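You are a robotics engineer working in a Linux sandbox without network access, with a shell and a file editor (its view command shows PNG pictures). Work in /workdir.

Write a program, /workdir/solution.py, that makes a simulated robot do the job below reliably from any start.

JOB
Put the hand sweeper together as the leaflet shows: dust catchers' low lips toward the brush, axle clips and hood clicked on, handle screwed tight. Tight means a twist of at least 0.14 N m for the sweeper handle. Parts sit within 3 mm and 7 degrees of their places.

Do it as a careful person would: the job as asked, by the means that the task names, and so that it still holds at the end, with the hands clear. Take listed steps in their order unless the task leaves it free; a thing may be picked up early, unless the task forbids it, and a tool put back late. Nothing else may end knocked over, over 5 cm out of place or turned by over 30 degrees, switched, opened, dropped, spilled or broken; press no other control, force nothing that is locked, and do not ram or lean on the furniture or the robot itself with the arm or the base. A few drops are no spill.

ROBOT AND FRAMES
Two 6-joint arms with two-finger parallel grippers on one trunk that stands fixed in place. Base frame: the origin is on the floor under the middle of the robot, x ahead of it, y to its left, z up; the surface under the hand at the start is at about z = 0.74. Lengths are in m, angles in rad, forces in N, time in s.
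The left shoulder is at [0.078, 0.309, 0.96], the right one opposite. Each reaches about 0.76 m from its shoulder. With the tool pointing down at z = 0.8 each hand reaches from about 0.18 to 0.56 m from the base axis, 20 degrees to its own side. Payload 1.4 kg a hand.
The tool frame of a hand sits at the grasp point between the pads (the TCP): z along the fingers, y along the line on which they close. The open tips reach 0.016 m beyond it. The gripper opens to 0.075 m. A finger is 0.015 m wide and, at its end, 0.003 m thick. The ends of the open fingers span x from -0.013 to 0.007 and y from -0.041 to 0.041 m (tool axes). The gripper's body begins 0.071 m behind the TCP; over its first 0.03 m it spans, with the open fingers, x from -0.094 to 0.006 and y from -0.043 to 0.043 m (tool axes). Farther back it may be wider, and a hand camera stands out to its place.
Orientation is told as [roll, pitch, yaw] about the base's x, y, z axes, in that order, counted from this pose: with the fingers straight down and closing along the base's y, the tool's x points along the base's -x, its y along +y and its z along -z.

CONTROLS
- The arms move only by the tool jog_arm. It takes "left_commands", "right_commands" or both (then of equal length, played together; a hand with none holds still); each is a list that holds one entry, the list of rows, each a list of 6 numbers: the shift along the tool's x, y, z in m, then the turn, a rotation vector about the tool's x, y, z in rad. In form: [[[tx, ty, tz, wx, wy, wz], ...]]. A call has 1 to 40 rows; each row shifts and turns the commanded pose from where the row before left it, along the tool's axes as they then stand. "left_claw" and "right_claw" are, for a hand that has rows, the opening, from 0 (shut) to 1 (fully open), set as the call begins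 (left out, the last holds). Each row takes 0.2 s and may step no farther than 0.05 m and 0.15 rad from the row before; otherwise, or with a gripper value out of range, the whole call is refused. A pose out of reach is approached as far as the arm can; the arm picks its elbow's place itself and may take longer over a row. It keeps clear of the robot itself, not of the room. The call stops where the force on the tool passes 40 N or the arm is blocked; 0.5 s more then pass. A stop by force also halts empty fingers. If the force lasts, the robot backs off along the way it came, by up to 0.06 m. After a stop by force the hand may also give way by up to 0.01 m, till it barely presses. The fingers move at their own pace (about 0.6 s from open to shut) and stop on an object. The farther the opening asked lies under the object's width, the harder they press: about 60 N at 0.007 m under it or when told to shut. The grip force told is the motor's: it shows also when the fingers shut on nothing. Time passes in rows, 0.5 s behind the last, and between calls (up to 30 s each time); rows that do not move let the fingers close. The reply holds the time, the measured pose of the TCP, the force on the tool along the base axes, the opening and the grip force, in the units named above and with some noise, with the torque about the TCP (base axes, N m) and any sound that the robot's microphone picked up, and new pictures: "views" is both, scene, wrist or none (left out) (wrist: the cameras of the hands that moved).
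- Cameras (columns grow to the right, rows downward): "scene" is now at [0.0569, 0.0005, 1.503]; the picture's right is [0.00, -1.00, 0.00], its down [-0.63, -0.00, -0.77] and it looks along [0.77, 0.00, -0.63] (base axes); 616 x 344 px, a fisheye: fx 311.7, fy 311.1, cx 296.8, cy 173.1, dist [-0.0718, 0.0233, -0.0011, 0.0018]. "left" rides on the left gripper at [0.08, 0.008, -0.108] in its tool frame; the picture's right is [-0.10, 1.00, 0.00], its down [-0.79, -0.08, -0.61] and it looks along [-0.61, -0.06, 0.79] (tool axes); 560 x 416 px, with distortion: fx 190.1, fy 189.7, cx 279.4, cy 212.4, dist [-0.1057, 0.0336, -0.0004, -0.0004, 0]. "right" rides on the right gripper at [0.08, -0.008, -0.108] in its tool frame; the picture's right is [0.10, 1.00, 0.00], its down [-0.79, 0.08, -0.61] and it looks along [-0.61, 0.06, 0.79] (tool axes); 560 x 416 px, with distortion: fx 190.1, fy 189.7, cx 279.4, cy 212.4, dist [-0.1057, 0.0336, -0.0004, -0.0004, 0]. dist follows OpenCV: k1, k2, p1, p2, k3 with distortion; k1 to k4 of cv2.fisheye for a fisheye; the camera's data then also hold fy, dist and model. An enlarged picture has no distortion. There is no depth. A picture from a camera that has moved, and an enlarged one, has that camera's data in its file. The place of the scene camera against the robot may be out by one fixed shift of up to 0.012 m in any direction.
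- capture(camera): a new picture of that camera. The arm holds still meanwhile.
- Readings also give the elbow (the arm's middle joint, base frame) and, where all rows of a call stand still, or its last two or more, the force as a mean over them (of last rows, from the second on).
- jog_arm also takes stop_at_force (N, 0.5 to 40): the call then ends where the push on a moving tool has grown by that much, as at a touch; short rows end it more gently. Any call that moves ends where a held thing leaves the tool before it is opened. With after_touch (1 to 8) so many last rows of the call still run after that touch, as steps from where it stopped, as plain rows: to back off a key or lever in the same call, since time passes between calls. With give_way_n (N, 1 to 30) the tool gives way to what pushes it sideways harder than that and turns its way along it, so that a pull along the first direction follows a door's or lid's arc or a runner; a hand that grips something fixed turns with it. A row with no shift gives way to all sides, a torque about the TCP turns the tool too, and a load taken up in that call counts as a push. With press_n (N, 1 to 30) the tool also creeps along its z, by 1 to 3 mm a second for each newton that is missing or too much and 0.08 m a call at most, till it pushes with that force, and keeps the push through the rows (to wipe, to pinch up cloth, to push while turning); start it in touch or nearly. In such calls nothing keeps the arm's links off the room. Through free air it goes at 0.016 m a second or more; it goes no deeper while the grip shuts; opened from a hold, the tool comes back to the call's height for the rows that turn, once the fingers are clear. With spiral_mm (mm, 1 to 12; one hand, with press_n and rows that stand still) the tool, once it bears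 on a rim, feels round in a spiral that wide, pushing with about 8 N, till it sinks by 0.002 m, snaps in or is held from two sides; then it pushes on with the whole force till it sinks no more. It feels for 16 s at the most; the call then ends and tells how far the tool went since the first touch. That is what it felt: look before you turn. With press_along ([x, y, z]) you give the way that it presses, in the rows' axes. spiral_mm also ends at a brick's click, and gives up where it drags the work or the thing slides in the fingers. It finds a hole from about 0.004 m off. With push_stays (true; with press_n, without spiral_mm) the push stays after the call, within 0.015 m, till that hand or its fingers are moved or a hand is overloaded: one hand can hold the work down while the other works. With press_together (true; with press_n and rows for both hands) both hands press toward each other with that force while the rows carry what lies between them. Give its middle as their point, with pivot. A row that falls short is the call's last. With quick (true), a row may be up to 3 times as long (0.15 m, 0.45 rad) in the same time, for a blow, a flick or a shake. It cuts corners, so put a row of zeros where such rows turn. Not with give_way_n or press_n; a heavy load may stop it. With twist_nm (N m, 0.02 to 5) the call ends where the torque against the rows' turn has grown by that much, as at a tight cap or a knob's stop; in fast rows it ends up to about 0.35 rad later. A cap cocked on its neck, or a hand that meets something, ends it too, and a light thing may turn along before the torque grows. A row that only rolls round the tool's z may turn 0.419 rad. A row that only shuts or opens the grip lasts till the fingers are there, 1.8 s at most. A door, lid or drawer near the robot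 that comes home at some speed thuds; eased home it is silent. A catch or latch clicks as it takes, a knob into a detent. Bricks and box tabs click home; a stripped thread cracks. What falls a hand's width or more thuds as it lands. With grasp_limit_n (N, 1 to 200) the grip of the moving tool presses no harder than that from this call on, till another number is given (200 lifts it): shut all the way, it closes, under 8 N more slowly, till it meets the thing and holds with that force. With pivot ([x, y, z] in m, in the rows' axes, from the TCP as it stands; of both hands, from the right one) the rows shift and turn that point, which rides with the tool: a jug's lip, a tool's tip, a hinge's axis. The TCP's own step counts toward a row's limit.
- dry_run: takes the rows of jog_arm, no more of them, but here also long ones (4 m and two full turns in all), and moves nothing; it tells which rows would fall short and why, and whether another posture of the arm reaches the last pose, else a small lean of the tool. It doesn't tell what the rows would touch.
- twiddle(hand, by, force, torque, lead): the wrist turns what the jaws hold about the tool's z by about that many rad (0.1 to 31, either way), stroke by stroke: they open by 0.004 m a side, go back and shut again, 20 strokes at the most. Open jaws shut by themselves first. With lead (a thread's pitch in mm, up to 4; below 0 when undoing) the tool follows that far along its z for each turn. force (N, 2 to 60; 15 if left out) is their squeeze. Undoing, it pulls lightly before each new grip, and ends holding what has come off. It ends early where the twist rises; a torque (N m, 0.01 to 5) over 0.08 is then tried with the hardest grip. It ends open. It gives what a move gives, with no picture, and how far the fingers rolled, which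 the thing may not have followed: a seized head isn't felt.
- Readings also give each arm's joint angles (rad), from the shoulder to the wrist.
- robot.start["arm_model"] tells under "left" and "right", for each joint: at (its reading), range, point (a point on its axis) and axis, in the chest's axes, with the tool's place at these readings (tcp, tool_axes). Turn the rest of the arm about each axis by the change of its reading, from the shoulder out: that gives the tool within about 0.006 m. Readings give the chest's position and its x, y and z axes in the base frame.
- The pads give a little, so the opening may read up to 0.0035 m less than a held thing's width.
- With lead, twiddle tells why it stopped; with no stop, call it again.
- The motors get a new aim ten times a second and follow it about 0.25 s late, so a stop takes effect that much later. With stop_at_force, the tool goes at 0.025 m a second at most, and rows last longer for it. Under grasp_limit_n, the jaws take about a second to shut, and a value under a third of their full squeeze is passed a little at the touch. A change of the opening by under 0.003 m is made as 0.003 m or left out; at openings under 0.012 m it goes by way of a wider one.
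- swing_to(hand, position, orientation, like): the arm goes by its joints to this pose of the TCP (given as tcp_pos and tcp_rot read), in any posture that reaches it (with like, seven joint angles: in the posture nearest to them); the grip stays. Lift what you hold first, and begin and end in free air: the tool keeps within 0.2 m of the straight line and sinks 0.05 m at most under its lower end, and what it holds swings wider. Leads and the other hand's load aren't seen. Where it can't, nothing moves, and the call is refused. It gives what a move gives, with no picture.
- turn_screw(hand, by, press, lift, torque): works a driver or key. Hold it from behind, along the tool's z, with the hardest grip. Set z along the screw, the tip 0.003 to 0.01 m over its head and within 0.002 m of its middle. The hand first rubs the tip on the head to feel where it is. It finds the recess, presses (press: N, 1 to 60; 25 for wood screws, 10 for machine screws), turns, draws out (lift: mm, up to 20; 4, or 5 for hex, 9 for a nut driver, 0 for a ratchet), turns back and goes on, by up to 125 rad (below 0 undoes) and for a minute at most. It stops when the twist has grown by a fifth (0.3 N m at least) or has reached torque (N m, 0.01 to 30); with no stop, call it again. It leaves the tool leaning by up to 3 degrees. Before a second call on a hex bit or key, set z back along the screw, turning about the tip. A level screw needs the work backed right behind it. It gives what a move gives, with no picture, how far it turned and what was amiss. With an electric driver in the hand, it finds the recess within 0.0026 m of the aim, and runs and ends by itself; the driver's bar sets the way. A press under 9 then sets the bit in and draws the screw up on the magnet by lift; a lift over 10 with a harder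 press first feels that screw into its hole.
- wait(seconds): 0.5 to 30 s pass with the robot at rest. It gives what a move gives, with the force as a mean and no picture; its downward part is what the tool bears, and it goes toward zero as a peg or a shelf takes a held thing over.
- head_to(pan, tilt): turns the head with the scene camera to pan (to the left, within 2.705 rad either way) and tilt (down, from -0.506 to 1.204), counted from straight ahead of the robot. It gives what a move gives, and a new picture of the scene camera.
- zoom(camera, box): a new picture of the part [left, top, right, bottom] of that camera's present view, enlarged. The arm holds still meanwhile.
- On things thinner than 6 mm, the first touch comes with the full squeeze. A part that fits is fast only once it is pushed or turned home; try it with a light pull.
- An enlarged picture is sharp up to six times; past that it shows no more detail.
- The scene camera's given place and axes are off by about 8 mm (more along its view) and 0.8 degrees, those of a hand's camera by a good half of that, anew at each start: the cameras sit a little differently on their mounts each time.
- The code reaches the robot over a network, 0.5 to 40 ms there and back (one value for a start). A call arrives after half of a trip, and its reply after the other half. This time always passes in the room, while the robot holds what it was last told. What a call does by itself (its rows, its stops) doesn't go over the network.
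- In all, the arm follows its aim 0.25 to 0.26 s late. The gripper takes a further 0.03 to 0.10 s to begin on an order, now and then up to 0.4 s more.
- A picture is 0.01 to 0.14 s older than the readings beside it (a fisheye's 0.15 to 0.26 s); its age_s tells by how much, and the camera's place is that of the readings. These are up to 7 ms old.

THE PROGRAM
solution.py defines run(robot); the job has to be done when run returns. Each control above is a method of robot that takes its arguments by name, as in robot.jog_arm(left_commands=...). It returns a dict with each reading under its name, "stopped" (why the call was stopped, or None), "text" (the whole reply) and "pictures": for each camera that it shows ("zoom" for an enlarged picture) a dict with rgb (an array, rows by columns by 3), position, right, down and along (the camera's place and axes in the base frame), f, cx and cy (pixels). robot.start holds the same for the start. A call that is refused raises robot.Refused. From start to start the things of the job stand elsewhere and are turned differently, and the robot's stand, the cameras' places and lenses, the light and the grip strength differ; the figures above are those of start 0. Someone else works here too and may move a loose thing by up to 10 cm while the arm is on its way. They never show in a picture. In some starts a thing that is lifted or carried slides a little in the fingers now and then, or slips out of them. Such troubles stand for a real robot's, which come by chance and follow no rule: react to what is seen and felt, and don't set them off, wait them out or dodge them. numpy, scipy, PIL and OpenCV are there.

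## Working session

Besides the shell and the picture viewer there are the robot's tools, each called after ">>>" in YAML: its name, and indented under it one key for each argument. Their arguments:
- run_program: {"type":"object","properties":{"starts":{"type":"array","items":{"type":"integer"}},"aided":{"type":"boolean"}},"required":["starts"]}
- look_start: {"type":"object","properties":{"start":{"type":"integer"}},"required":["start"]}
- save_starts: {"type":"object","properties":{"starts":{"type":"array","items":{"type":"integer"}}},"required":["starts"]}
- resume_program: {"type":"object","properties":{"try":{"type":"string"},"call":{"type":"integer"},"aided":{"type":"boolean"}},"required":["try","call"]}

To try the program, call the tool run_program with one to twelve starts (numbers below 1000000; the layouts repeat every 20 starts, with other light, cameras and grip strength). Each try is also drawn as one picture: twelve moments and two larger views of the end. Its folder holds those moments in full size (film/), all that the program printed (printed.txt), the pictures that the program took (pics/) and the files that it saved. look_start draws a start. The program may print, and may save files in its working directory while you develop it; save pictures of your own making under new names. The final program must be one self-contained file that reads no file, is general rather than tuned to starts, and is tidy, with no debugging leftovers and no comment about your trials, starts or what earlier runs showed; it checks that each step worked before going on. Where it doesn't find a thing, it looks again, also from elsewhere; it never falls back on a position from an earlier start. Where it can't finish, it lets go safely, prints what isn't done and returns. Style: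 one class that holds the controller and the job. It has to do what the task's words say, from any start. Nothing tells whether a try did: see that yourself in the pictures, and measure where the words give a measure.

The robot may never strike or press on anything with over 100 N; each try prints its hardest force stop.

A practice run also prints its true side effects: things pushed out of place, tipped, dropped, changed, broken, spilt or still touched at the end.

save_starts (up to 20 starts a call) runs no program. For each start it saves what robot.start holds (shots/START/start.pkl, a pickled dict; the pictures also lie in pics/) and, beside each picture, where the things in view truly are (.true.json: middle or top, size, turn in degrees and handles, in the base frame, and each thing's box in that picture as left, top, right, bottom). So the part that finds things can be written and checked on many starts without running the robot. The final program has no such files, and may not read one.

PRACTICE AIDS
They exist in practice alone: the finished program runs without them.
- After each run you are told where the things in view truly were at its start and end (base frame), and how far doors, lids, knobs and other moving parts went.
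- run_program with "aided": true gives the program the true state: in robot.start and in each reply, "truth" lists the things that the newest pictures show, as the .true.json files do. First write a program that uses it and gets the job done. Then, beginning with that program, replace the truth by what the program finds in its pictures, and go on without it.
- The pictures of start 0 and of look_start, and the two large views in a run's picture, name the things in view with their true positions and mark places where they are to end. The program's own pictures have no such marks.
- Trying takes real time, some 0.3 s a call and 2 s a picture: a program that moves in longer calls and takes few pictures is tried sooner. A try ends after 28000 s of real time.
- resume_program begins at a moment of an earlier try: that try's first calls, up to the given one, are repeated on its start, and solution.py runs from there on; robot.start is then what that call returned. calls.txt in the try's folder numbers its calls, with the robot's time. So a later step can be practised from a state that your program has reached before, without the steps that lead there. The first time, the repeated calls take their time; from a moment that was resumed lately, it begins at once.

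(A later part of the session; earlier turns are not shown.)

```bash
cd /workdir; cat src/d_job.py | sed -n 1,520p
```

```text
# ---------------------------------------------------------------- the job

WRIST_BOX = (160, 80, 400, 260)
FINGER_BOX = (160, 150, 400, 328)
MEETING = (410, 0, 865)
REST = {'left': (230, 480, 990), 'right': (260, -345, 985)}
SCOUTING = ((60, 270), (-60, 270), (-20, 60))
TIGHT = 0.14
FREE_TWIST = 0.07
SEATING_PUSH = 3.5
ASIDES = np.array([0 * X, 0 * X, X, -X, Y, -Y, 1.8 * X, -1.8 * X])
THREAD_PUSH = 2.5
THREAD_SQUEEZE = 22
PULLING_PUSH = 3
PULLING_COST = 32
MOST_SETBACKS = 8
ENOUGH_EDGES = 70
SURROUNDINGS = shape([box((205, 400), (-900, 900), (-40, 400), UNKNOWN),
                      box((-400, 400), (-900, -560), (-40, 900), UNKNOWN)])


class Setback(Exception):
    """A step didn't come out as it should."""


def holds(arm, hold):
    """Whether the fingers are as far apart as on a part in this hold."""
    return max(hold.width - 4.5, 0.3 * hold.width) < arm.opening < hold.width + 1.5


def sits(sort, place, seat):
    """Whether a part in this pose lies in a seat, any way round that looks the same."""
    misses = (gap(seat, upright(sort, place @ twin, seat[:3, 2])) for twin in sort.twins)
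    return any(norm(miss[:3]) < 3.5 and norm(miss[3:]) < 6 for miss in misses)


class SweeperJob:
    """Puts the sweeper together, steering each hand by what its own camera sees."""

    def __init__(self, robot):
        self.robot, self.heard = robot, ''
        self.board = pose((470, 120, 749))
        self.doubt = np.diag(np.r_[10, 10, 4, 0.3, 0.3, 1, np.tile(np.radians([0.8, 1, 1.5, 2, 2, 2]), 2)] ** 2)
        self.left, self.right = self.arms = [
            SimpleNamespace(side=side, slots=slice(first, first + 6), offsets=np.zeros(6), lead=np.zeros(6),
                            lags=np.array([-FRICTION, FRICTION]), joints=np.zeros(6), load=None, push=0,
                            parked=False, astray=False, unsure=False, unseen=0)
            for side, first in (('left', 6), ('right', 12))]
        self.read(robot.start)
        for arm in self.arms:
            arm.aim, arm.goal, arm.seen_at = arm.told, arm.joints, arm.joints
            arm.lens = view_of(robot.start['pictures'][arm.side])
            arm.mount = arm.told_mount = inverse(arm.told) @ arm.lens.told
        self.ground = SimpleNamespace(form=board_shape(), pose=pose())
        self.frame = SimpleNamespace(form=frame_shape(), pose=pose(NEST))
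        stands = ([(WHEEL, stand) for stand in WHEEL_STANDS] + [(COMB, stand) for stand in COMB_STANDS]
                  + [(ROLLER, ROLLER_STAND), (HANDLE, HANDLE_STAND)])
        self.parts = [SimpleNamespace(kind=sort, form=sort.form, pose=stand and pose(stand), goal=None,
                                      stands=bool(stand), failed=collections.Counter())
                      for sort, stand in stands + [(sort, None) for sort in (HOOD, CATCHER, CATCHER, CLIP, CLIP)]]

    # ------------------------------------------------------------ moving

    def read(self, reply):
        self.heard += reply.get('heard') or ''
        for arm in self.arms:
            axes = Rotation.from_euler('xyz', reply[arm.side + '_tcp_rot']).as_matrix() @ DOWN
            arm.opening = reply[arm.side + '_gripper_width'] * 1000
            arm.angles = reply[arm.side + '_joint angles']
            arm.twist = reply[arm.side + '_wrist_torque'][2]
            arm.force = np.array(reply.get(arm.side + '_mean force', reply[arm.side + '_ft_force']))
            self.note_pose(arm, pose(np.array(reply[arm.side + '_tcp_pos']) * 1000, axes))

    def note_pose(self, arm, told):
        swing, arm.told, arm.joints = arm.joints[0], told, joints_of(arm.side, told)[0]
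        arm.play = np.clip(arm.joints[0] - swing, -BACKLASH, BACKLASH)
        arm.joints[0] -= arm.play
        if arm.load:
            arm.load.pose = self.where(arm) @ arm.grip

    def where(self, arm, joints=None):
        """The tool's true pose over the board, for joint angles as the motors tell them."""
        return inverse(self.board) @ tool_of(arm.side, (arm.joints if joints is None else joints) + arm.offsets)

    def joints_for(self, arm, tool):
        return joints_of(arm.side, self.board @ tool)[0] - arm.offsets

    def send(self, arm, aims, opening=None, **options):
        """Lead the commanded pose through the joint angles in aims."""
        rows = []
        for joints in aims:
            whole = gap(arm.aim, tool_of(arm.side, np.clip(joints, JOINT_LOW, JOINT_HIGH)))
            count = int(max(norm(whole[:3]) / 48, norm(whole[3:]) / 8.3)) + 1
            for _ in range(count):
                after = turned(shifted(arm.aim, whole[:3] / count), whole[3:] / count)
                step, arm.aim = screw_of(inverse(arm.aim) @ after), after
                rows.append([*step[:3] / 1000, *np.radians(step[3:])])
        if opening is not None:
            options[arm.side + '_claw'] = float(np.clip(opening / 75, 0, 1))
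        for first in range(0, len(rows), 40):
            reply = self.robot.jog_arm(**{arm.side + '_commands': [rows[first:first + 40]]}, **options)
            self.read(reply)
            trouble = reply['stopped'] or next((reply[key] for key in reply
                                                if 'out of reach' in key and not arm.astray), None)
            if trouble:
                arm.aim, arm.goal, arm.lead, arm.astray = arm.told, arm.joints, np.zeros(6), True
                raise Setback(f'the {arm.side} arm stopped: {trouble}')

    def bearing(self, arm):
        """What the aim needs on top to bear the load's weight and to push down as wanted."""
        point, weight = (arm.grip[:3, 3], arm.load.kind.weight) if arm.load else (PAD, 0)
        return give(arm.side, arm.goal, point, weight - arm.push) if weight or arm.push else 0

    def drive(self, arm, path, pace=1.0, free=True, **options):
        """Ease along a path of joint angles, leading each joint by its friction, which free moves tell."""
        path, arm.parked = np.array([arm.goal] + list(path)), False
        tools = [tool_of(arm.side, joints) for joints in path]
        steps = np.array([gap(a, b) for a, b in zip(tools, tools[1:])])
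        lengths = np.maximum(np.linalg.norm(steps[:, :3], axis=1) / 42, np.linalg.norm(steps[:, 3:], axis=1) / 7.5)
        marks = np.r_[0, np.cumsum(lengths + 1e-6)]
        count = int(marks[-1] * 1.57 / pace) + 1
        aims = []
        for mark in marks[-1] * (1 - np.cos(np.pi * np.arange(1, count + 1) / count)) / 2:
            joints = np.array([np.interp(mark, marks, column) for column in path.T])
            arm.lead = np.clip(arm.lead + 4 * (joints - arm.goal), *arm.lags)
            arm.goal = joints
            aims.append(joints + arm.lead + self.bearing(arm))
        self.send(arm, aims, **options)
        if free:
            steady = (arm.lags == arm.lead) & ((path[-1] - path[max(len(path) - 3, 0)]) * [[-1], [1]] > 0.015)
            arm.lags = arm.lags + 0.25 * steady * np.clip(arm.goal - arm.joints, -0.008, 0.008)

    def line(self, arm, start, end):
        """Joint angles along the straight way between two tool poses."""
        first, last = self.joints_for(arm, start), self.joints_for(arm, end)
        count = int(max(norm(end[:3, 3] - start[:3, 3]) / 15, np.abs(last - first).max() / 0.1)) + 1
        path = []
        for share in np.arange(1, count + 1) / count:
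            axes = self.where(arm, first + share * (last - first))[:3, :3]
            path.append(self.joints_for(arm, pose(start[:3, 3] + share * (end[:3, 3] - start[:3, 3]), axes)))
        return path

    def move(self, arm, tool, pace=0.2, **options):
        self.drive(arm, self.line(arm, self.where(arm, arm.goal), tool), pace, **options)

    def shift(self, arm, way, pace=0.2):
        self.move(arm, shifted(self.where(arm, arm.goal), way), pace, free=False)

    def rates(self, arm):
        """How the load's pose changes with each joint."""
        return np.transpose([gap(arm.load.pose, self.where(arm, arm.joints + nudge) @ arm.grip)
                             for nudge in np.eye(6) * 1e-5]) * 1e5

    def rest_joints(self, arm):
        """Aim each joint at where it stands, in the middle of its friction."""
        arm.goal, arm.lead = arm.joints, np.r_[arm.play, arm.lags.mean(0)[1:]]

    def square_up(self, arm, place):
        """Coax the wrist through its friction till the load is neither aside of a place nor turned from it.

        The shoulder's swing stays as it is: it has play, which only a picture tells.
        """
        rates = self.rates(arm)
        measure = np.array([np.r_[unit(rates[:3, 0]), 0, 0, 0], np.r_[0, 0, 0, 1.3 * Z]])
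        lead = np.zeros(6)
        for _ in range(6):
            self.rest_joints(arm)
            miss = measure @ gap(arm.load.pose, place)
            if np.abs(miss).max() < 0.25:
                break
            step = np.r_[0, 0, 0, 0, np.linalg.solve(measure @ rates[:, 4:], miss)]
            way, lag = np.sign(step), np.where(step > 0, arm.lags[1], arm.lags[0])
            lead = np.where(np.abs(step) > 0.001, way * np.maximum(way * lead + 0.0015, way * lag - 0.001), arm.lead)
            self.send(arm, [arm.goal + step + lead + self.bearing(arm)])
        self.rest_joints(arm)

    def glide(self, arm, place):
        """A step of the load down to a place, by two joints that never turn back, so their friction stays the same."""
        rates, way = self.rates(arm)[:3], gap(arm.load.pose, place)[:3]
        if way[2] < 0:
            pitch = min(np.linalg.lstsq(rates[:, [1, 3]], way, rcond=None)[0][1], 0)
            step = np.array([0, (way[2] - rates[2, 3] * pitch) / rates[2, 1], 0, pitch, 0, 0])
            arm.lead[[1, 3]] = arm.lags[1, 1], arm.lags[0, 3]
            self.send(arm, [arm.goal + share * step + arm.lead + self.bearing(arm) for share in (0.5, 0.9, 1)])
            arm.goal = arm.goal + step

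    def set_jaws(self, arm, opening, rows=3, **options):
        self.send(arm, [joints_of(arm.side, arm.aim)[0]] * rows, opening, **options)

    def travel(self, arm, tool, **options):
        """Up, across just above whatever is in the way, and down to a tool pose."""
        start = self.where(arm, arm.goal)
        opening = max(arm.opening, options.get('opening', 0))
        wanted = min(22, self.room(arm, start, opening, 25) + 25) if norm(gap(start, tool)[:3]) < 30 else 22
        for height in np.arange(min(start[2, 3], tool[2, 3]), 260, 15):
            a, b = (shifted(end, Z * max(height - end[2, 3], 0)) for end in (start, tool))
            across = self.line(arm, a, b)
            if all(self.room(arm, self.where(arm, joints), opening, 25) > wanted
                   for joints in [self.joints_for(arm, a)] + across):
                break
        self.drive(arm, self.line(arm, start, a) + across + self.line(arm, b, tool), **options)

    def park(self, arm):
        """Take a hand out of the way. After a stop, this also makes its commanded pose known again."""
        if not arm.parked:
            self.travel(arm, inverse(self.board) @ pose(REST[arm.side], DOWN))
        if arm.astray:
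            self.read(self.robot.swing_to(hand=arm.side, position=[value / 1000 for value in REST[arm.side]],
                                          orientation=[0, 0, 0], like=list(arm.angles)))
            arm.aim, arm.goal, arm.lead = pose(REST[arm.side], DOWN), arm.joints, np.zeros(6)
        arm.parked, arm.astray = True, False

    def room(self, arm, tool, opening, far=8, alone=False):
        """How near the hand, with its load, would come to the things on the board."""
        centres, radii = hand_balls(round(opening))
        if arm.load:
            centres = np.r_[centres, carry(arm.grip, arm.load.form.dots)]
            radii = np.r_[radii, np.zeros(len(arm.load.form.dots))]
        other = self.other(arm)
        bodies = self.bodies(arm.load, other.load) if alone else self.bodies(arm.load) + [self.hand(other)]
        return clearance(bodies, carry(tool, centres), radii, far)

    def other(self, arm):
        return self.right if arm is self.left else self.left

    # ------------------------------------------------------------ seeing

    def bodies(self, *without):
        return [(thing.form, thing.pose) for thing in [self.ground, self.frame] + self.parts
                if thing.pose is not None and all(thing is not other for other in without)]

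    def hand(self, arm):
        return hand_shape(round(arm.opening, 1)), self.where(arm)

    def hands(self):
        return [self.hand(arm) for arm in self.arms]

    def picture(self, camera, frame=None):
        if frame is None:
            return view_of(self.robot.capture(camera=camera)['pictures'][camera])
        return view_of(self.robot.zoom(camera=camera, box=[float(edge) for edge in frame])['pictures']['zoom'])

    def find_mount(self, arm):
        """Where the hand's camera really sits, from the look of the fingers."""
        self.set_jaws(arm, 70)
        view = self.picture(arm.side, FINGER_BOX)
        view.pose = arm.mount
        fit = wide_fit(view, [(hand_shape(round(arm.opening, 1)), pose())], [], arm.mount, [4, 4, 8, .3, .3, .3])
        arm.mount = inverse(fit.motion) @ arm.mount
        return fit

    def survey(self, first=False):
        """Enlarged views of both halves of the board from the head, with the hands out of the way."""
        for arm in self.arms:
            self.park(arm)
        whole = view_of(self.robot.head_to(pan=0.25, tilt=1.0)['pictures']['scene'])
        whole.pose, whole.hidden_by = inverse(self.board) @ whole.told, self.hands()
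        fit = wide_fit(whole, self.bodies(), [], pose(), [45, 45, 5, .7, .7, 3] if first else [12, 12, 12, .7, .7, 1])
        if fit.share < 0.5:
            raise Setback('the work board is not in sight')
        whole.pose = inverse(fit.motion) @ whole.pose
        if first:
            seen, eye = whole.told @ inverse(whole.pose), whole.told[:3, 3]
            place = eye + (seen[:3, 3] - eye) * (self.board[2, 3] - eye[2]) / (seen[2, 3] - eye[2])
            self.board = pose((place + seen[:3, 3]) / 2 * [1, 1, 0] + self.board[2, 3] * Z, turn(turn_of(seen) * Z))
        views = []
        for middle in pixels_of(whole, [(0, 230, 0), (0, -210, 0)]):
            view = self.picture('scene', np.r_[middle - 92, np.minimum(middle + 92, whole.size)])
            axes = whole.pose[:3, :3] @ whole.told[:3, :3].T @ view.told[:3, :3]
            view.pose, view.hidden_by = pose(whole.pose[:3, 3], axes), self.hands()
            fit = wide_fit(view, self.bodies(), [], pose(), [5, 5, 8, .7, .7, .7])
            view.pose = inverse(fit.motion) @ view.pose
            views.append(view)
        return views

    def scout(self, arm, far, aside):
        """A view from a hand's camera, held high over its own side of the board."""
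        self.park(self.other(arm))
        self.travel(arm, pose((far, aside if arm is self.left else -aside, 170), turn(-30 * Y) @ DOWN))
        return self.look(arm)

    def spot_missing(self, views):
        for part in self.parts:
            if part.pose is None:
                fits = [fit for view in views for fit in [spot(view, part.kind, self.bodies())] if fit]
                fit = max(fits, key=lambda fit: fit.worth, default=None)
                if fit and fit.share > 0.5 and fit.count > 25:
                    part.pose = fit.pose

    def search(self):
        """Look for the missing parts from the head, and then from closer by."""
        self.spot_missing(self.survey())
        for arm, (far, aside) in itertools.product(self.arms, SCOUTING):
            if any(part.pose is None for part in self.parts):
                self.spot_missing([self.scout(arm, far, aside)])

    def sensitivity(self, arm):
        """How the tool's true pose changes with the board's pose and the joints' offsets."""
        tool, table = self.where(arm), np.zeros((6, 18))
        table[:, :6] = np.transpose([gap(tool, screw(nudge) @ tool) for nudge in np.eye(6) * 1e-3]) * 1e3
        table[:, arm.slots] = np.transpose([gap(tool, self.where(arm, arm.joints + nudge))
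                                            for nudge in np.eye(6) * 1e-5]) * 1e5
        return table

    def framing(self, arm, part):
        """The part of a hand camera's picture that holds the fingertips, their surroundings and a part."""
        local = carry(inverse(self.where(arm) @ arm.mount) @ part.pose, part.form.dots)
        pixels = to_pixels(arm.lens, local[local[:, 2] > 0.4 * np.linalg.norm(local, axis=1)])
        pixels = np.r_[pixels - 25, pixels + 25, np.reshape(WRIST_BOX, (2, 2))].clip(0, arm.lens.size)
        return np.r_[pixels.min(0), pixels.max(0)]

    def look(self, arm, part=None):
        """A picture from a hand's camera, enlarged round a part if one is given, that tells where the hand is."""
        view = self.picture(arm.side, part and self.framing(arm, part))
        self.note_pose(arm, view.told @ inverse(arm.told_mount))
        drift = np.zeros(18)
        drift[:3] = 0.4
        drift[arm.slots] = np.minimum(0.002 + 0.01 * np.abs(arm.joints - arm.seen_at).max(), 0.007)
        self.doubt, arm.seen_at = self.doubt + np.diag(drift ** 2), arm.joints
        view.sure = self.take_bearings(arm, view) or bool(part and self.take_bearings(arm, self.picture(arm.side)))
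        view.pose, view.hidden_by = self.where(arm) @ arm.mount, self.hands()
        return view

    def take_bearings(self, arm, view):
        """Correct the board's pose and the joints' offsets by the fixed things in a view (a Kalman step)."""
        table, tool = self.sensitivity(arm), self.where(arm)
        view.pose, view.hidden_by = tool @ arm.mount, self.hands()
        marks = [self.ground, self.frame] + [part for part in self.parts
                                             if part.goal is not None and part.kind.spin is None]
        fit = None
        for more in (0, 1, 3):
            doubt = self.doubt + np.diag(np.r_[np.full(3, 3.0), 0, 0, 0.3, np.full(12, 0.005)] * more) ** 2
            trial = wide_fit(view, [(mark.form, mark.pose) for mark in marks], self.bodies(*marks), pose(tool[:3, 3]),
                             1.2 * np.sqrt(np.diag(table @ doubt @ table.T)))
            if not fit or trial.share > fit.share + 0.06:
                fit, before = trial, doubt
            if fit.share > 0.66 or fit.count < ENOUGH_EDGES / 2:
                break
        if fit.share < 0.55 or fit.count < ENOUGH_EDGES:
            return False
        noise = fit.doubt + np.diag([0.1, 0.1, 0.1, 0.05, 0.05, 0.05]) ** 2
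        gain, so_far = before @ table.T @ np.linalg.inv(table @ before @ table.T + noise), np.zeros(18)
        for _ in range(3):
            step = gain @ (gap(self.where(arm), inverse(fit.motion) @ tool) + table @ so_far) - so_far
            self.board, so_far = self.board @ inverse(screw(step[:6])), so_far + step
            for each in self.arms:
                each.offsets = each.offsets + step[each.slots]
        self.doubt = before - gain @ table @ before
        for each in self.arms:
            self.note_pose(each, each.told)
        return True

    def refit(self, view, part, shift, tilt):
        """Measure a part's pose anew. Tells whether it was seen."""
        shift, tilt = ((1.2, 1, 0.2), 0.2) if part.stands else (shift, tilt)
        fit = fit_part(view, part.kind, part.pose, self.bodies(part), shift, tilt)
        seen = fit.share > 0.52 and fit.count > 20
        if seen:
            part.pose = fit.pose
        return seen

    def find_again(self, view, part):
        """Measure a loose part whose pose is only roughly known, or find where it has gone to."""
        if part.stands and self.refit(view, part, 0, 0):
            return
        sort, bodies, part.stands = part.kind, self.bodies(part), False
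        fits = [fit_loose(view, sort, part.pose, bodies, 4)]
        if fits[0].share < 0.75 or fits[0].count < 30:
            fits += filter(None, [spot(view, sort, bodies)])
        best = max(fits, key=lambda fit: fit.worth)
        twins = sorted([best.pose, best.pose @ HALF_TURN], key=lambda twin: norm(gap(part.pose, twin)[3:]))
        twins = twins if sort is CATCHER else twins[:1]
        best = max((fit_loose(view, sort, twin, bodies, 2) for twin in twins), key=lambda fit: fit.worth)
        if best.share < 0.55 or best.count < 25:
            part.pose = None
            raise Setback(f'the {sort.name} is not where it was')
        part.pose = best.pose

    def refit_frame(self, view):
        """The frame has a little play in its nest, and takes the fitted parts along."""
        fitted = [part for part in self.parts if part.goal is not None]
        rigid = [self.frame] + [part for part in fitted if part.kind.clicks]
        fit = fine_fit([view], [(thing.form, thing.pose) for thing in rigid], self.bodies(*rigid), self.frame.pose,
                       [0.7, 0.7, 0.4, 0.05, 0.05, 0.25], reaches=(4, 2))
        if fit.share > 0.5:
            for thing in [self.frame] + fitted:
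                thing.pose = fit.motion @ thing.pose

    def refit_load(self, view, arm, slack=1.0):
        """Measure how the hand holds its load, which may have slid or swung between the pads."""
        part, pad, best = arm.load, shifted(self.where(arm), self.where(arm)[:3, :3] @ PAD), None
        for wide in (slack, 4):
            spread = np.minimum(wide * np.array([1.5, 0.6, 1.5, 1, 3, 1]), [9, 1, 9, 1.5, 20, 1.5])
            fit = wide_fit(view, [(part.form, part.pose)], self.bodies(part), pad, spread)
            if not best or fit.share > best.share + 0.08:
                best = fit
            if best.share > 0.62:
                break
        seen = best.share > 0.38 and best.count > 15
        if seen:
            part.pose = upright(part.kind, best.motion @ part.pose, part.pose[:3, 2])
            arm.grip = inverse(self.where(arm)) @ part.pose
        return seen

    # ------------------------------------------------------------ planning

    def strain(self, arm, tool):
        """How near a tool pose lies to the end of the arm's range: 0 well within, over 5 beyond it."""
        joints, stretch = joints_of(arm.side, self.board @ tool)
        joints = joints - arm.offsets
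        spare = np.minimum(joints - JOINT_LOW, JOINT_HIGH - joints)
        spare[2] = 1 if stretch > 200 else 0
        return max((stretch - 470) / 7.5, (0.25 - spare.min()) * 28, (22 - trunk_room(arm.side, joints)) / 2.5, 0)

    def ways(self, part, place, pairs):
        """Those (arm, hold) pairs with which a part can be taken from or put at a pose, each with its cost."""
        found, bodies = [], self.bodies(part) + [(SURROUNDINGS, pose())]
        for arm, hold in pairs:
            tool, lenient = place @ hold.tool, 1.0 * (arm.load is part)
            if (place[:3, :3] @ hold.way)[2] > -0.4:
                continue
            strain = 0
            for each in (tool, shifted(tool, 30 * Z), *(place @ onward @ hold.tool for onward in hold.onward)):
                strain = max(strain, self.strain(arm, each)) if strain < 5 + lenient else strain
            if strain < 5 + lenient:
                centres, radii = hand_balls(round(hold.width + JAW_PLAY))
                room = clearance(bodies, carry(tool, centres[~TIPS]), radii[~TIPS], 8)
                tips = clearance(bodies, carry(tool, centres[TIPS]) + 3 * Z, radii[TIPS], 8)
                if room > 1.5 - 1.5 * lenient and tips > 1.8 - 1.5 * lenient:
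                    cost = (hold.cost + strain + strain ** 2 / 5 + max(8 - room, 0) + 2 * max(3.5 - tips, 0)
                            + part.failed[arm.side, id(hold)])
                    found.append(SimpleNamespace(arm=arm, hold=hold, place=place, cost=cost))
        return found

    def meeting(self, part, giver, taker):
        """The cost and the pose in the air at which a part can go from one hand to the other, or None."""
        centres, radii = hand_balls(round(taker.hold.width + JAW_PLAY))
        hand = hand_shape(round(giver.hold.width + JAW_PLAY)), giver.hold.tool
        if clearance([hand], carry(taker.hold.tool, centres), radii) < 9:
            return None
        left, right = (way.hold.tool[:3, 2] for way in sorted((giver, taker), key=lambda way: way.arm.side))
        across, up = unit(right - left), -unit(right + left)
        axes, choices = np.array([np.cross(across, up), across, up]), []
        for pitch, yaw, roll in itertools.product((-40, -20, 0), (-25, 0, 25), (-15, 0, 15)):
            place = inverse(self.board) @ pose(MEETING, turn(yaw * Z) @ turn(pitch * Y) @ turn(roll * X) @ axes)
            strain = sum(self.strain(way.arm, shifted(place @ way.hold.tool, -back * place[:3, :3] @ way.hold.way))
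                         for way in (giver, taker) for back in (0, 50))
            choices.append((strain + (abs(pitch + 20) + abs(yaw) + abs(roll)) / 40, place))
        for cost, place in sorted(choices, key=lambda choice: choice[0])[:4]:
            if cost < 6 and all(self.room(way.arm, place @ way.hold.tool, 60, 20, alone=True) > 15
                                for way in (giver, taker)):
                return cost, place
        return None

    def route(self, part, starts, ends):
        """The cheapest way from one of starts to one of ends, by one hand or from hand to hand, or None."""
        routes = [SimpleNamespace(cost=start.cost + end.cost, first=start, then='put', place=end.place)
                  for start in starts for end in ends if start.arm is end.arm and start.hold is end.hold]
        pairs = sorted(((start.cost + end.cost + 8, start, end) for start in starts for end in ends
                        if start.arm is not end.arm), key=lambda pair: pair[0])
        for cost, start, end in pairs[:60]:
            if any(route.cost < cost for route in routes):
                break
            met = self.meeting(part, start, end)
            if met:
                routes.append(SimpleNamespace(cost=cost + met[0], first=start, then='pass', place=met[1], taker=end))
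        return min(routes, key=lambda route: route.cost, default=None)

    def free_places(self, part, lies):
        """Poses in which a part can be laid on the bare board, the nearest first."""
        found = []
        for lie in lies:
            for yaw in range(0, 360, 30):
                for x, y in itertools.product(range(-120, 121, 40), range(-360, 361, 36)):
                    place = shifted(turned(lie, yaw * Z), (x, y, 0))
                    found.append((norm(place[:2, 3] - part.pose[:2, 3]) + 2 * abs(x + 60), yaw, place))
        bodies, used = self.bodies(part), collections.Counter()
        for _, yaw, place in sorted(found, key=lambda item: item[0]):
            feet = carry(place, part.form.dots) * [1, 1, 0] + 12 * Z
            slot = yaw, round(place[2, 1]), round(place[1, 3] / 150)
            if (not used[slot] and (np.abs(feet[:, :2]) < (158, 400)).all()
                    and clearance(bodies, feet, np.full(len(feet), 10.0), 1) > 0):
                used[slot] += 1
                yield place

    def way_to_pull(self, part):
        """The easiest way to get the shut fingertips onto the middle of a part, or None."""
        over = shifted(part.pose @ pose(part.form.middle), 100 * Z)[:3, 3]
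        touch, pairs = over - Z * min(cast([(part.form, part.pose)], over, -Z[None])[0][0], 100), []
        bodies, dots = self.bodies(part), carry(part.pose, part.form.dots) + 3 * Z
        strokes = [length * turn(yaw * Z) @ -X for length in (45, 30, 18) for yaw in (0, -35, 35, -70, 70)]
        stroke = max(strokes, key=lambda stroke: -stroke[0] * (0.2 + 0.8 * all(
            clearance(bodies, dots + share * stroke, np.zeros(len(dots)), 1) > 0 for share in (0.3, 0.6, 1))))
        for arm, aside, tilt, roll in itertools.product(self.arms, (-20, 0, 20), (25, 35, 45, 52), range(-90, 91, 45)):
            out = unit((touch - carry(inverse(self.board), first_joint(arm.side))) * [1, 1, 0])
            axes = turn((math.degrees(math.atan2(out[1], out[0])) + aside) * Z) @ turn(-tilt * Y) @ turn(roll * Z) @ DOWN
            tool = pose(touch + Z * (np.abs(axes[2, :2]) @ [FINGER_FRONT, FINGER_CUTS[0, 2]]) - 16 * axes[:, 2], axes)
            pairs.append((arm, SimpleNamespace(tool=inverse(part.pose) @ tool, way=-part.pose[2, :3], width=-JAW_PLAY,
                                               cost=(tilt + abs(aside)) / 30, stroke=stroke,
                                               onward=[pose(stroke @ part.pose[:3, :3])])))
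        return min(self.ways(part, part.pose, pairs), key=lambda way: way.cost, default=None)

    def plan(self, part, goal):
        """The cheapest route of a part to its goal, if need be with a stop on the board."""
        sort = part.kind
        pairs = [(arm, hold) for arm in self.arms for hold in sort.holds]
        held = [(arm, altered(arm.hold, tool=inverse(arm.grip))) for arm in self.arms if arm.load is part]
        starts = [SimpleNamespace(arm=arm, hold=hold, cost=0) for arm, hold in held] or [
            way for twin in (sort.twins if sort is HANDLE or sort.spin and not part.stands else [pose()])
            for way in self.ways(part, part.pose @ twin, pairs)]
        place = shifted(self.frame.pose @ goal, sort.drop * Z)
        ends = [end for twin in sort.twins
                for end in self.ways(part, place @ twin, [pair for pair in pairs + held if pair[1].final])]
        routes = list(filter(None, [self.route(part, starts, ends)]))
        if starts and not (routes and routes[0].cost < 25):
            for place in itertools.islice(self.free_places(part, sort.flat), 80):
                lay = min(((start.cost + way.cost, start) for start in starts
                           for way in self.ways(part, place, [(start.arm, start.hold)])),
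                          key=lambda pair: pair[0], default=None)
                onward = lay and self.route(part, self.ways(part, place, pairs), ends)
```

```bash
cd /workdir; cat src/d_job.py | sed -n 520,900p
```

```text
                onward = lay and self.route(part, self.ways(part, place, pairs), ends)
                if onward:
                    routes.append(SimpleNamespace(cost=lay[0] + onward.cost + 10, first=lay[1], then='lay', place=place))
                if len(routes) > 8:
                    break
        if not (held or part.stands or any(route.cost < PULLING_COST for route in routes)):
            routes += [SimpleNamespace(cost=PULLING_COST + way.cost, first=way, then='pull', place=part.pose)
                       for way in filter(None, [self.way_to_pull(part)])]
        return min(routes, key=lambda route: route.cost, default=None)

    # ------------------------------------------------------------ handling

    def close_in(self, arm, part, hold):
        """Bring the open fingers round a part by sight."""
        self.park(self.other(arm))
        if arm.astray:
            self.park(arm)
        part.failed[arm.side, id(hold)] += 2
        opening, planned = hold.width + JAW_PLAY, part.pose
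        tool, table = part.pose @ hold.tool, self.sensitivity(arm)[:3]
        wary = 3 * math.sqrt(np.trace(table @ self.doubt @ table.T))
        above = shifted(tool, -20 * part.pose[:3, :3] @ hold.way + 25 * Z)
        while self.room(arm, above, opening, 60, alone=True) < min(wary + 12, 45) and above[2, 3] < 200:
            above = shifted(above, 10 * Z)
        self.travel(arm, above, opening=opening)
        self.find_again(self.look(arm, part), part)
        part.pose = upright(part.kind, part.pose, planned[:3, 2])
        moved_by = gap(planned, part.pose)
        if norm(moved_by[:3]) > 15 or norm(moved_by[3:]) > 12:
            raise Setback(f'the {part.kind.name} lies otherwise than it seemed')
        for _ in range(3):
            back = -24 * part.pose[:3, :3] @ hold.way
            self.move(arm, shifted(part.pose @ hold.tool, back), 0.5)
            view = self.look(arm, part)
            if not self.refit(view, part, 2, 2):
                self.find_again(view, part)
            part.pose = upright(part.kind, part.pose, planned[:3, 2])
            if norm(gap(self.where(arm), shifted(part.pose @ hold.tool, back))[:3]) < 4:
                break
        self.move(arm, part.pose @ hold.tool, 0.15, free=False)
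        if gap(self.where(arm), part.pose @ hold.tool)[2] < -3:
            self.shift(arm, back)
            raise Setback(f'the fingers do not get down to the {part.kind.name}')

    def pick(self, arm, part, hold):
        self.close_in(arm, part, hold)
        self.grip(arm, part, hold, part.pose)
        self.shift(arm, 30 * Z)
        self.check_load(arm, self.look(arm, part), 2)

    def pull(self, arm, part, hold):
        """Press the shut fingertips on a part and draw it nearer."""
        self.close_in(arm, part, hold)
        arm.push = PULLING_PUSH
        self.drive(arm, [arm.goal], free=False)
        self.shift(arm, hold.stroke, 0.15)
        arm.push, part.pose = 0, shifted(part.pose, 0.8 * hold.stroke)
        self.shift(arm, 40 * Z)
        self.find_again(self.look(arm, part), part)

    def grip(self, arm, part, hold, place):
        """Shut the fingers on a part. They centre it and square it to themselves."""
        grip = inverse(self.where(arm)) @ place
        self.set_jaws(arm, 0, grasp_limit_n=200)
        if not holds(arm, hold):
            self.set_jaws(arm, hold.width + JAW_PLAY)
            self.shift(arm, -35 * place[:3, :3] @ hold.way)
            raise Setback(f'the fingers missed the {part.kind.name}')
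        closing, pad = grip[:3, :3] @ hold.tool[:3, 1], carry(grip @ hold.tool, PAD)
        arm.grip = shifted(turned(grip, np.degrees(np.cross(closing, Y)), pad), -pad[1] * Y)
        arm.load, arm.hold, arm.unseen, part.goal, part.stands = part, hold, 0, None, False
        self.note_pose(arm, arm.told)

    def check_load(self, arm, view, slack=1.0):
        """See and feel that the load is still there."""
        arm.unseen = 0 if holds(arm, arm.hold) and self.refit_load(view, arm, slack) else arm.unseen + 1
        if not holds(arm, arm.hold) or arm.unseen > 2:
            arm.unsure = True
            raise Setback(f'the {arm.load.kind.name} is not in the fingers as it was')

    def let_go(self, arm, play=9):
        """Take the strain off the joints, then open the fingers."""
        arm.load, arm.push, arm.goal, arm.lead = None, 0, arm.joints, np.zeros(6)
        self.send(arm, [joints_of(arm.side, arm.told)[0]])
        self.set_jaws(arm, max(arm.hold.width + play, 13), 2)

    def hand_over(self, giver, place, taker, hold):
        """Hold the load up for the other hand, which closes in on it by sight."""
        part = giver.load
        self.travel(giver, place @ inverse(giver.grip), pace=0.7)
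        self.check_load(giver, self.look(giver, part))
        self.travel(taker, shifted(part.pose @ hold.tool, -75 * part.pose[:3, :3] @ hold.way),
                    opening=hold.width + JAW_PLAY)
        error = np.eye(4)
        for spread, back in ((5, 26), (2, 22), (1.5, 0)):
            view = self.look(taker, part)
            fit = fit_part(view, part.kind, error @ part.pose, self.bodies(part), spread, spread)
            if fit.share < 0.5:
                raise Setback(f'the {taker.side} hand does not see the {part.kind.name}')
            error = fit.pose @ inverse(part.pose)
            self.move(taker, shifted(fit.pose @ hold.tool, -back * fit.pose[:3, :3] @ hold.way), 0.4 if back else 0.15)
        self.grip(taker, part, hold, fit.pose)
        self.let_go(giver, JAW_PLAY)
        self.shift(giver, -60 * part.pose[:3, :3] @ giver.hold.way, 0.4)
        self.park(giver)
        self.check_load(taker, self.look(taker, part), 2)

    def lay_down(self, arm, place):
        part = arm.load
        self.travel(arm, shifted(place, 25 * Z) @ inverse(arm.grip), pace=0.7)
        self.check_load(arm, self.look(arm, part))
        self.move(arm, shifted(place, -Z) @ inverse(arm.grip), 0.15, free=False)
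        self.let_go(arm)
        part.pose = place
        self.shift(arm, 35 * Z)

    def line_up(self, arm, goal):
        """Hold the load just over a pose in the frame, by sight."""
        above = shifted(goal, (arm.load.kind.entry + 10) * Z)
        for _ in range(5):
            self.move(arm, self.frame.pose @ above @ inverse(arm.grip), 0.3)
            view = self.look(arm, arm.load)
            self.refit_frame(view)
            self.check_load(arm, view, 0.5)
            miss = gap(arm.load.pose, self.frame.pose @ above)
            if view.sure and norm(miss[:2]) < 2.5 and miss[2] < 3 and norm(miss[3:]) < 1.3:
                break
        if not view.sure:
            raise Setback('the frame is not seen well enough')
        self.square_up(arm, self.frame.pose @ above)

    def sink(self, arm, place):
        """Lower the load into the frame in stages, pushing lightly where it sticks. Tells whether it got there."""
        sort = arm.load.kind
        for height in (7, 4, 1.5):
            self.glide(arm, shifted(place, (sort.entry + height) * Z))
        for height in [*np.arange(sort.entry - 3, sort.drop + 2, -6), sort.drop - 1]:
            self.glide(arm, shifted(place, height * Z))
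            deep_enough = place[2, 3] + height + 3.5
            if arm.load.pose[2, 3] > deep_enough:
                arm.push = SEATING_PUSH
                self.drive(arm, [arm.goal] * 2, free=False)
                if arm.load.pose[2, 3] > deep_enough:
                    return False
        return holds(arm, arm.hold)

    def clicked(self):
        return 'snap' in self.heard or 'click' in self.heard

    def press(self, arm):
        """Push the load straight down, harder and harder, till it clicks."""
        start, per_newton, push = arm.joints, give(arm.side, arm.joints, arm.grip[:3, 3], -1), 8
        while not self.clicked() and push < 50 and norm(arm.force) < 37 and holds(arm, arm.hold):
            push += min(6, 38.5 - norm(arm.force))
            with contextlib.suppress(Setback):  # A hard push may count as being blocked, which ends it.
                self.send(arm, [start + push * per_newton] * 2)
        if norm(gap(arm.aim, arm.told)[:3]) > 20:
            with contextlib.suppress(Setback):
                self.send(arm, [start + share * push * per_newton for share in (0.6, 0.3, 0.1, 0)])
        arm.goal, arm.lead = start, np.zeros(6)

    def fit_in(self, arm, place):
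        """Sink the load into its place, and click it on or start its thread if it is so made. Tells whether it went."""
        sort, self.heard = arm.load.kind, ''
        there = self.sink(arm, place)
        if there and sort.clicks and not self.clicked():
            self.press(arm)
        if there and sort is HANDLE:
            arm.push = THREAD_PUSH
            self.swing(arm, self.where(arm), np.arange(-5, -FIRST_TURN - 1, -5), 0.5)
            there = arm.load.pose[2, 3] < place[2, 3] + sort.drop + 4
        return self.clicked() if sort.clicks else there

    def swing(self, arm, tool, yaws, pace):
        """Take the hand round the boss, through a tool pose turned by each of yaws."""
        path = [self.joints_for(arm, turned(tool, yaw * Z, self.frame.pose[:3, 3])) for yaw in yaws]
        self.drive(arm, path, pace, free=False)

    def put(self, arm, place, goal):
        """Bring the load to its place in the frame, let go, and see that it sits."""
        part, sort = arm.load, arm.load.kind
        seat = inverse(self.frame.pose) @ shifted(place, -sort.drop * Z)
        self.travel(arm, shifted(self.frame.pose @ seat, (sort.entry + 20) * Z) @ inverse(arm.grip), pace=0.7)
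        self.check_load(arm, self.look(arm, part))
        asides, along = list(ASIDES), 0
        for _ in ASIDES:
            aimed = shifted(seat, asides[0] + along * Y)
            self.line_up(arm, aimed)
            before = arm.load.pose
            if self.fit_in(arm, self.frame.pose @ aimed):
                break
            roll = gap(before, arm.load.pose)[3]
            if sort in (CATCHER, COMB) and abs(roll) > 0.5:  # The higher end has landed on a clip.
                along -= 0.6 * np.sign(roll)
            else:
                asides.pop(0)
            arm.push = 0
            self.move(arm, shifted(self.frame.pose @ seat, (sort.entry + 20) * Z) @ inverse(arm.grip))
            if arm.astray:
                raise Setback(f'the {sort.name} does not click on')
        else:
            arm.unsure = True
            raise Setback(f'the {sort.name} catches on the frame')
        self.let_go(arm)
        part.pose, part.goal = shifted(self.frame.pose @ seat, sort.drop * Z * (sort is HANDLE)), goal
        self.shift(arm, -45 * self.where(arm)[:3, 2] if sort is HANDLE else 36 * Z)
        if not sort.clicks:
            self.check_seat(arm, part)

    def check_seat(self, arm, part):
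        """See that a fitted part sits in its place, if need be from a second point; if not, it is loose again."""
        for step in (None, 20 * Z + 15 * Y):
            if step is not None:
                self.shift(arm, step, 0.4)
            view = self.look(arm, part)
            near, far = (fit_part(view, part.kind, part.pose, self.bodies(part), *spread)
                         for spread in ((0.7, 1), (4, 6)))
            if near.share > 0.3 and (far.share < max(near.share + 0.12, 0.6) or sits(part.kind, far.pose, part.pose)):
                if near.share > 0.6 and part.kind is CATCHER:
                    part.pose = shifted(part.pose, np.clip(gap(part.pose, near.pose)[:3], -1.1, 1.1) * [0.5, 1, 0])
                return
        seat, goal, part.pose, part.goal = part.pose, part.goal, far.pose, None
        self.find_again(view, part)
        if not sits(part.kind, part.pose, seat):
            raise Setback(f'the {part.kind.name} does not sit in its place')
        part.pose, part.goal = seat, goal

    def advance(self, sort, goal):
        """The next step in taking a part of this kind to a goal in the frame. Tells whether it is there."""
        loose = [arm.load for arm in self.arms if arm.load] or [
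            part for part in self.parts if part.kind is sort and part.goal is None and part.pose is not None]
        in_the_way = [part for part in loose if (np.abs(gap(self.frame.pose, part.pose)[:2]) < (76, 110)).all()]
        routes = [(route, part) for part in in_the_way or loose[:2] for route in [self.plan(part, goal)] if route]
        if not routes:
            for arm in self.arms:
                arm.unsure = bool(arm.load)
            for part in loose:
                part.pose = part.pose if part.stands or any(arm.load is part for arm in self.arms) else None
            raise Setback(f'no {sort.name} is found within reach')
        route, part = min(routes, key=lambda pair: pair[0].cost)
        arm = route.first.arm
        if route.then == 'pull':
            self.pull(arm, part, route.first.hold)
        elif arm.load is None:
            part.pose = route.first.place
            self.pick(arm, part, route.first.hold)
        elif route.then == 'pass':
            self.hand_over(arm, route.place, route.taker.arm, route.taker.hold)
        elif route.then == 'lay':
            self.lay_down(arm, route.place)
        else:
            self.put(arm, route.place, goal)
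        return part.goal is goal

    def widest_stroke(self, part):
        """The arm, the hold and the yaws, clockwise from above, of the widest easy stroke on the standing handle."""
        yaws, choices = np.arange(170, -171, -10), []
        for arm, hold in itertools.product(self.arms, [altered(hold, onward=[]) for hold in HANDLE.holds if hold.final]):
            costs = [min([way.cost for way in self.ways(part, shifted(self.frame.pose @ part.goal, 3 * Z)
                                                        @ pose(axes=turn(yaw * Z)), [(arm, hold)])], default=99)
                     for yaw in yaws]
            choices += [(max(costs[first:first + count]) - 0.8 * count, arm, hold, yaws[first:first + count])
                        for count in range(3, 14) for first in range(len(yaws) - count)]
        cost, *stroke = min(choices, key=lambda choice: choice[0])
        if cost > 50:
            raise Setback('no hand can turn the handle')
        return stroke

    def tighten(self, part):
        """Screw the handle down stroke by stroke, with a grip that slips at a safe twist. Tells whether it is tight."""
        arm, hold, yaws = self.widest_stroke(part)
        arm.hold = hold
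        self.park(self.other(arm))
        tool = shifted(self.frame.pose @ part.goal, 3 * Z) @ arm.hold.tool
        first = turned(tool, yaws[0] * Z, self.frame.pose[:3, 3])
        self.travel(arm, shifted(first, -55 * first[:3, 2]), opening=arm.hold.width + JAW_PLAY)
        for back in (25, 0):
            self.look(arm, part)
            self.move(arm, shifted(first, -back * first[:3, 2]), 0.3)
        squeeze, stiff = THREAD_SQUEEZE, 0
        for _ in range(1800 // (yaws[0] - yaws[-1])):
            self.set_jaws(arm, 0, 1, grasp_limit_n=squeeze)
            if not holds(arm, arm.hold):
                raise Setback('the fingers missed the handle')
            arm.push = THREAD_PUSH
            self.swing(arm, tool, yaws[1:], 0.9)
            twist = arm.twist
            self.let_go(arm, JAW_PLAY)
            seen = self.refit(self.look(arm, part), part, (0.5, 0.5, 2), 0.5)
            height = (inverse(self.frame.pose @ part.goal) @ part.pose)[2, 3]
            stiff = stiff + 1 if twist > TIGHT + FREE_TWIST else 0
            if twist > 2 * TIGHT + FREE_TWIST and (height < 1.2 if seen else stiff > 1):
                self.shift(arm, -55 * self.where(arm)[:3, 2], 0.4)
                return True
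            if stiff or seen and height < 0.3:
                squeeze = min(squeeze + 7, THREAD_SQUEEZE + 14)
            self.swing(arm, tool, yaws[-2::-1], 1.2)
        raise Setback('the handle does not come tight')

    def recover(self):
        """Get back to a known state: empty hands clear, a doubtful load put down, and lost parts found."""
        for arm in self.arms:
            arm.push = 0
            if arm.load and (arm.unsure or not holds(arm, arm.hold)):
                part, arm.unsure = arm.load, False
                if arm.opening > 1:
                    self.set_down(arm)
                arm.load, part.pose = None, None
        for arm in self.arms:
            if not arm.parked and (arm.astray or not arm.load):
                self.shift(arm, 40 * (Z if arm.load else -self.where(arm)[:3, 2]), 0.4)
                self.park(arm)
        if any(part.pose is None for part in self.parts) and not any(arm.load for arm in self.arms):
            self.search()

    def set_down(self, arm):
        """Lower a load onto the bare board, as it would lie or else as it hangs, and let go."""
        part, hold = arm.load, altered(arm.hold, tool=inverse(arm.grip))
        hanging = shifted(pose(axes=part.pose[:3, :3]), -Z * (part.form.dots @ part.pose[2, :3]).min())
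        for lies in (part.kind.flat, [hanging]):
            for place in self.free_places(part, lies):
                if self.ways(part, place, [(arm, hold)]):
                    self.travel(arm, shifted(place, 40 * Z) @ hold.tool, pace=0.7)
                    self.move(arm, place @ hold.tool, 0.15, free=False)
                    self.let_go(arm, 20)
                    self.shift(arm, 40 * Z)
                    return
        raise Setback(f'there is no place to put the {part.kind.name} down')

    def insist(self, step, *details):
        """Repeat a step till it tells that it is done, recovering from setbacks."""
        setbacks, shaken = 0, False
        for _ in range(30):
            try:
                if shaken:
                    self.recover()
                shaken = False
                if step(*details):
                    return
            except Setback:
                setbacks, shaken = setbacks + 1, True
                if setbacks > MOST_SETBACKS:
                    raise
        raise Setback('the steps lead nowhere')

    def get_ready(self):
        self.spot_missing(self.survey(first=True))
        for arm in self.arms:
            self.find_mount(arm)
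        for arm in (self.right, self.left):
            self.scout(arm, 50, 190)
        return True

    def assemble(self):
        for sort in LEAFLET:
            for goal in sort.goals:
                if not any(part.goal is goal for part in self.parts):
                    self.insist(self.advance, sort, goal)
        self.insist(self.tighten, next(part for part in self.parts if part.kind is HANDLE))

    def run(self):
        try:
            self.insist(self.get_ready)
            self.assemble()
            print('The sweeper is put together.')
        except (Setback, self.robot.Refused) as trouble:
            left = [part.kind.name for part in self.parts if part.goal is None] or ['tightening the handle']
            print(f"Not done: {', '.join(left)} ({trouble}).")
        for arm in self.arms:
            try:
                if arm.load:
                    self.set_down(arm)
                self.park(arm)
            except (Setback, self.robot.Refused) as trouble:
                print(f'The {arm.side} hand is not clear: {trouble}.')
```

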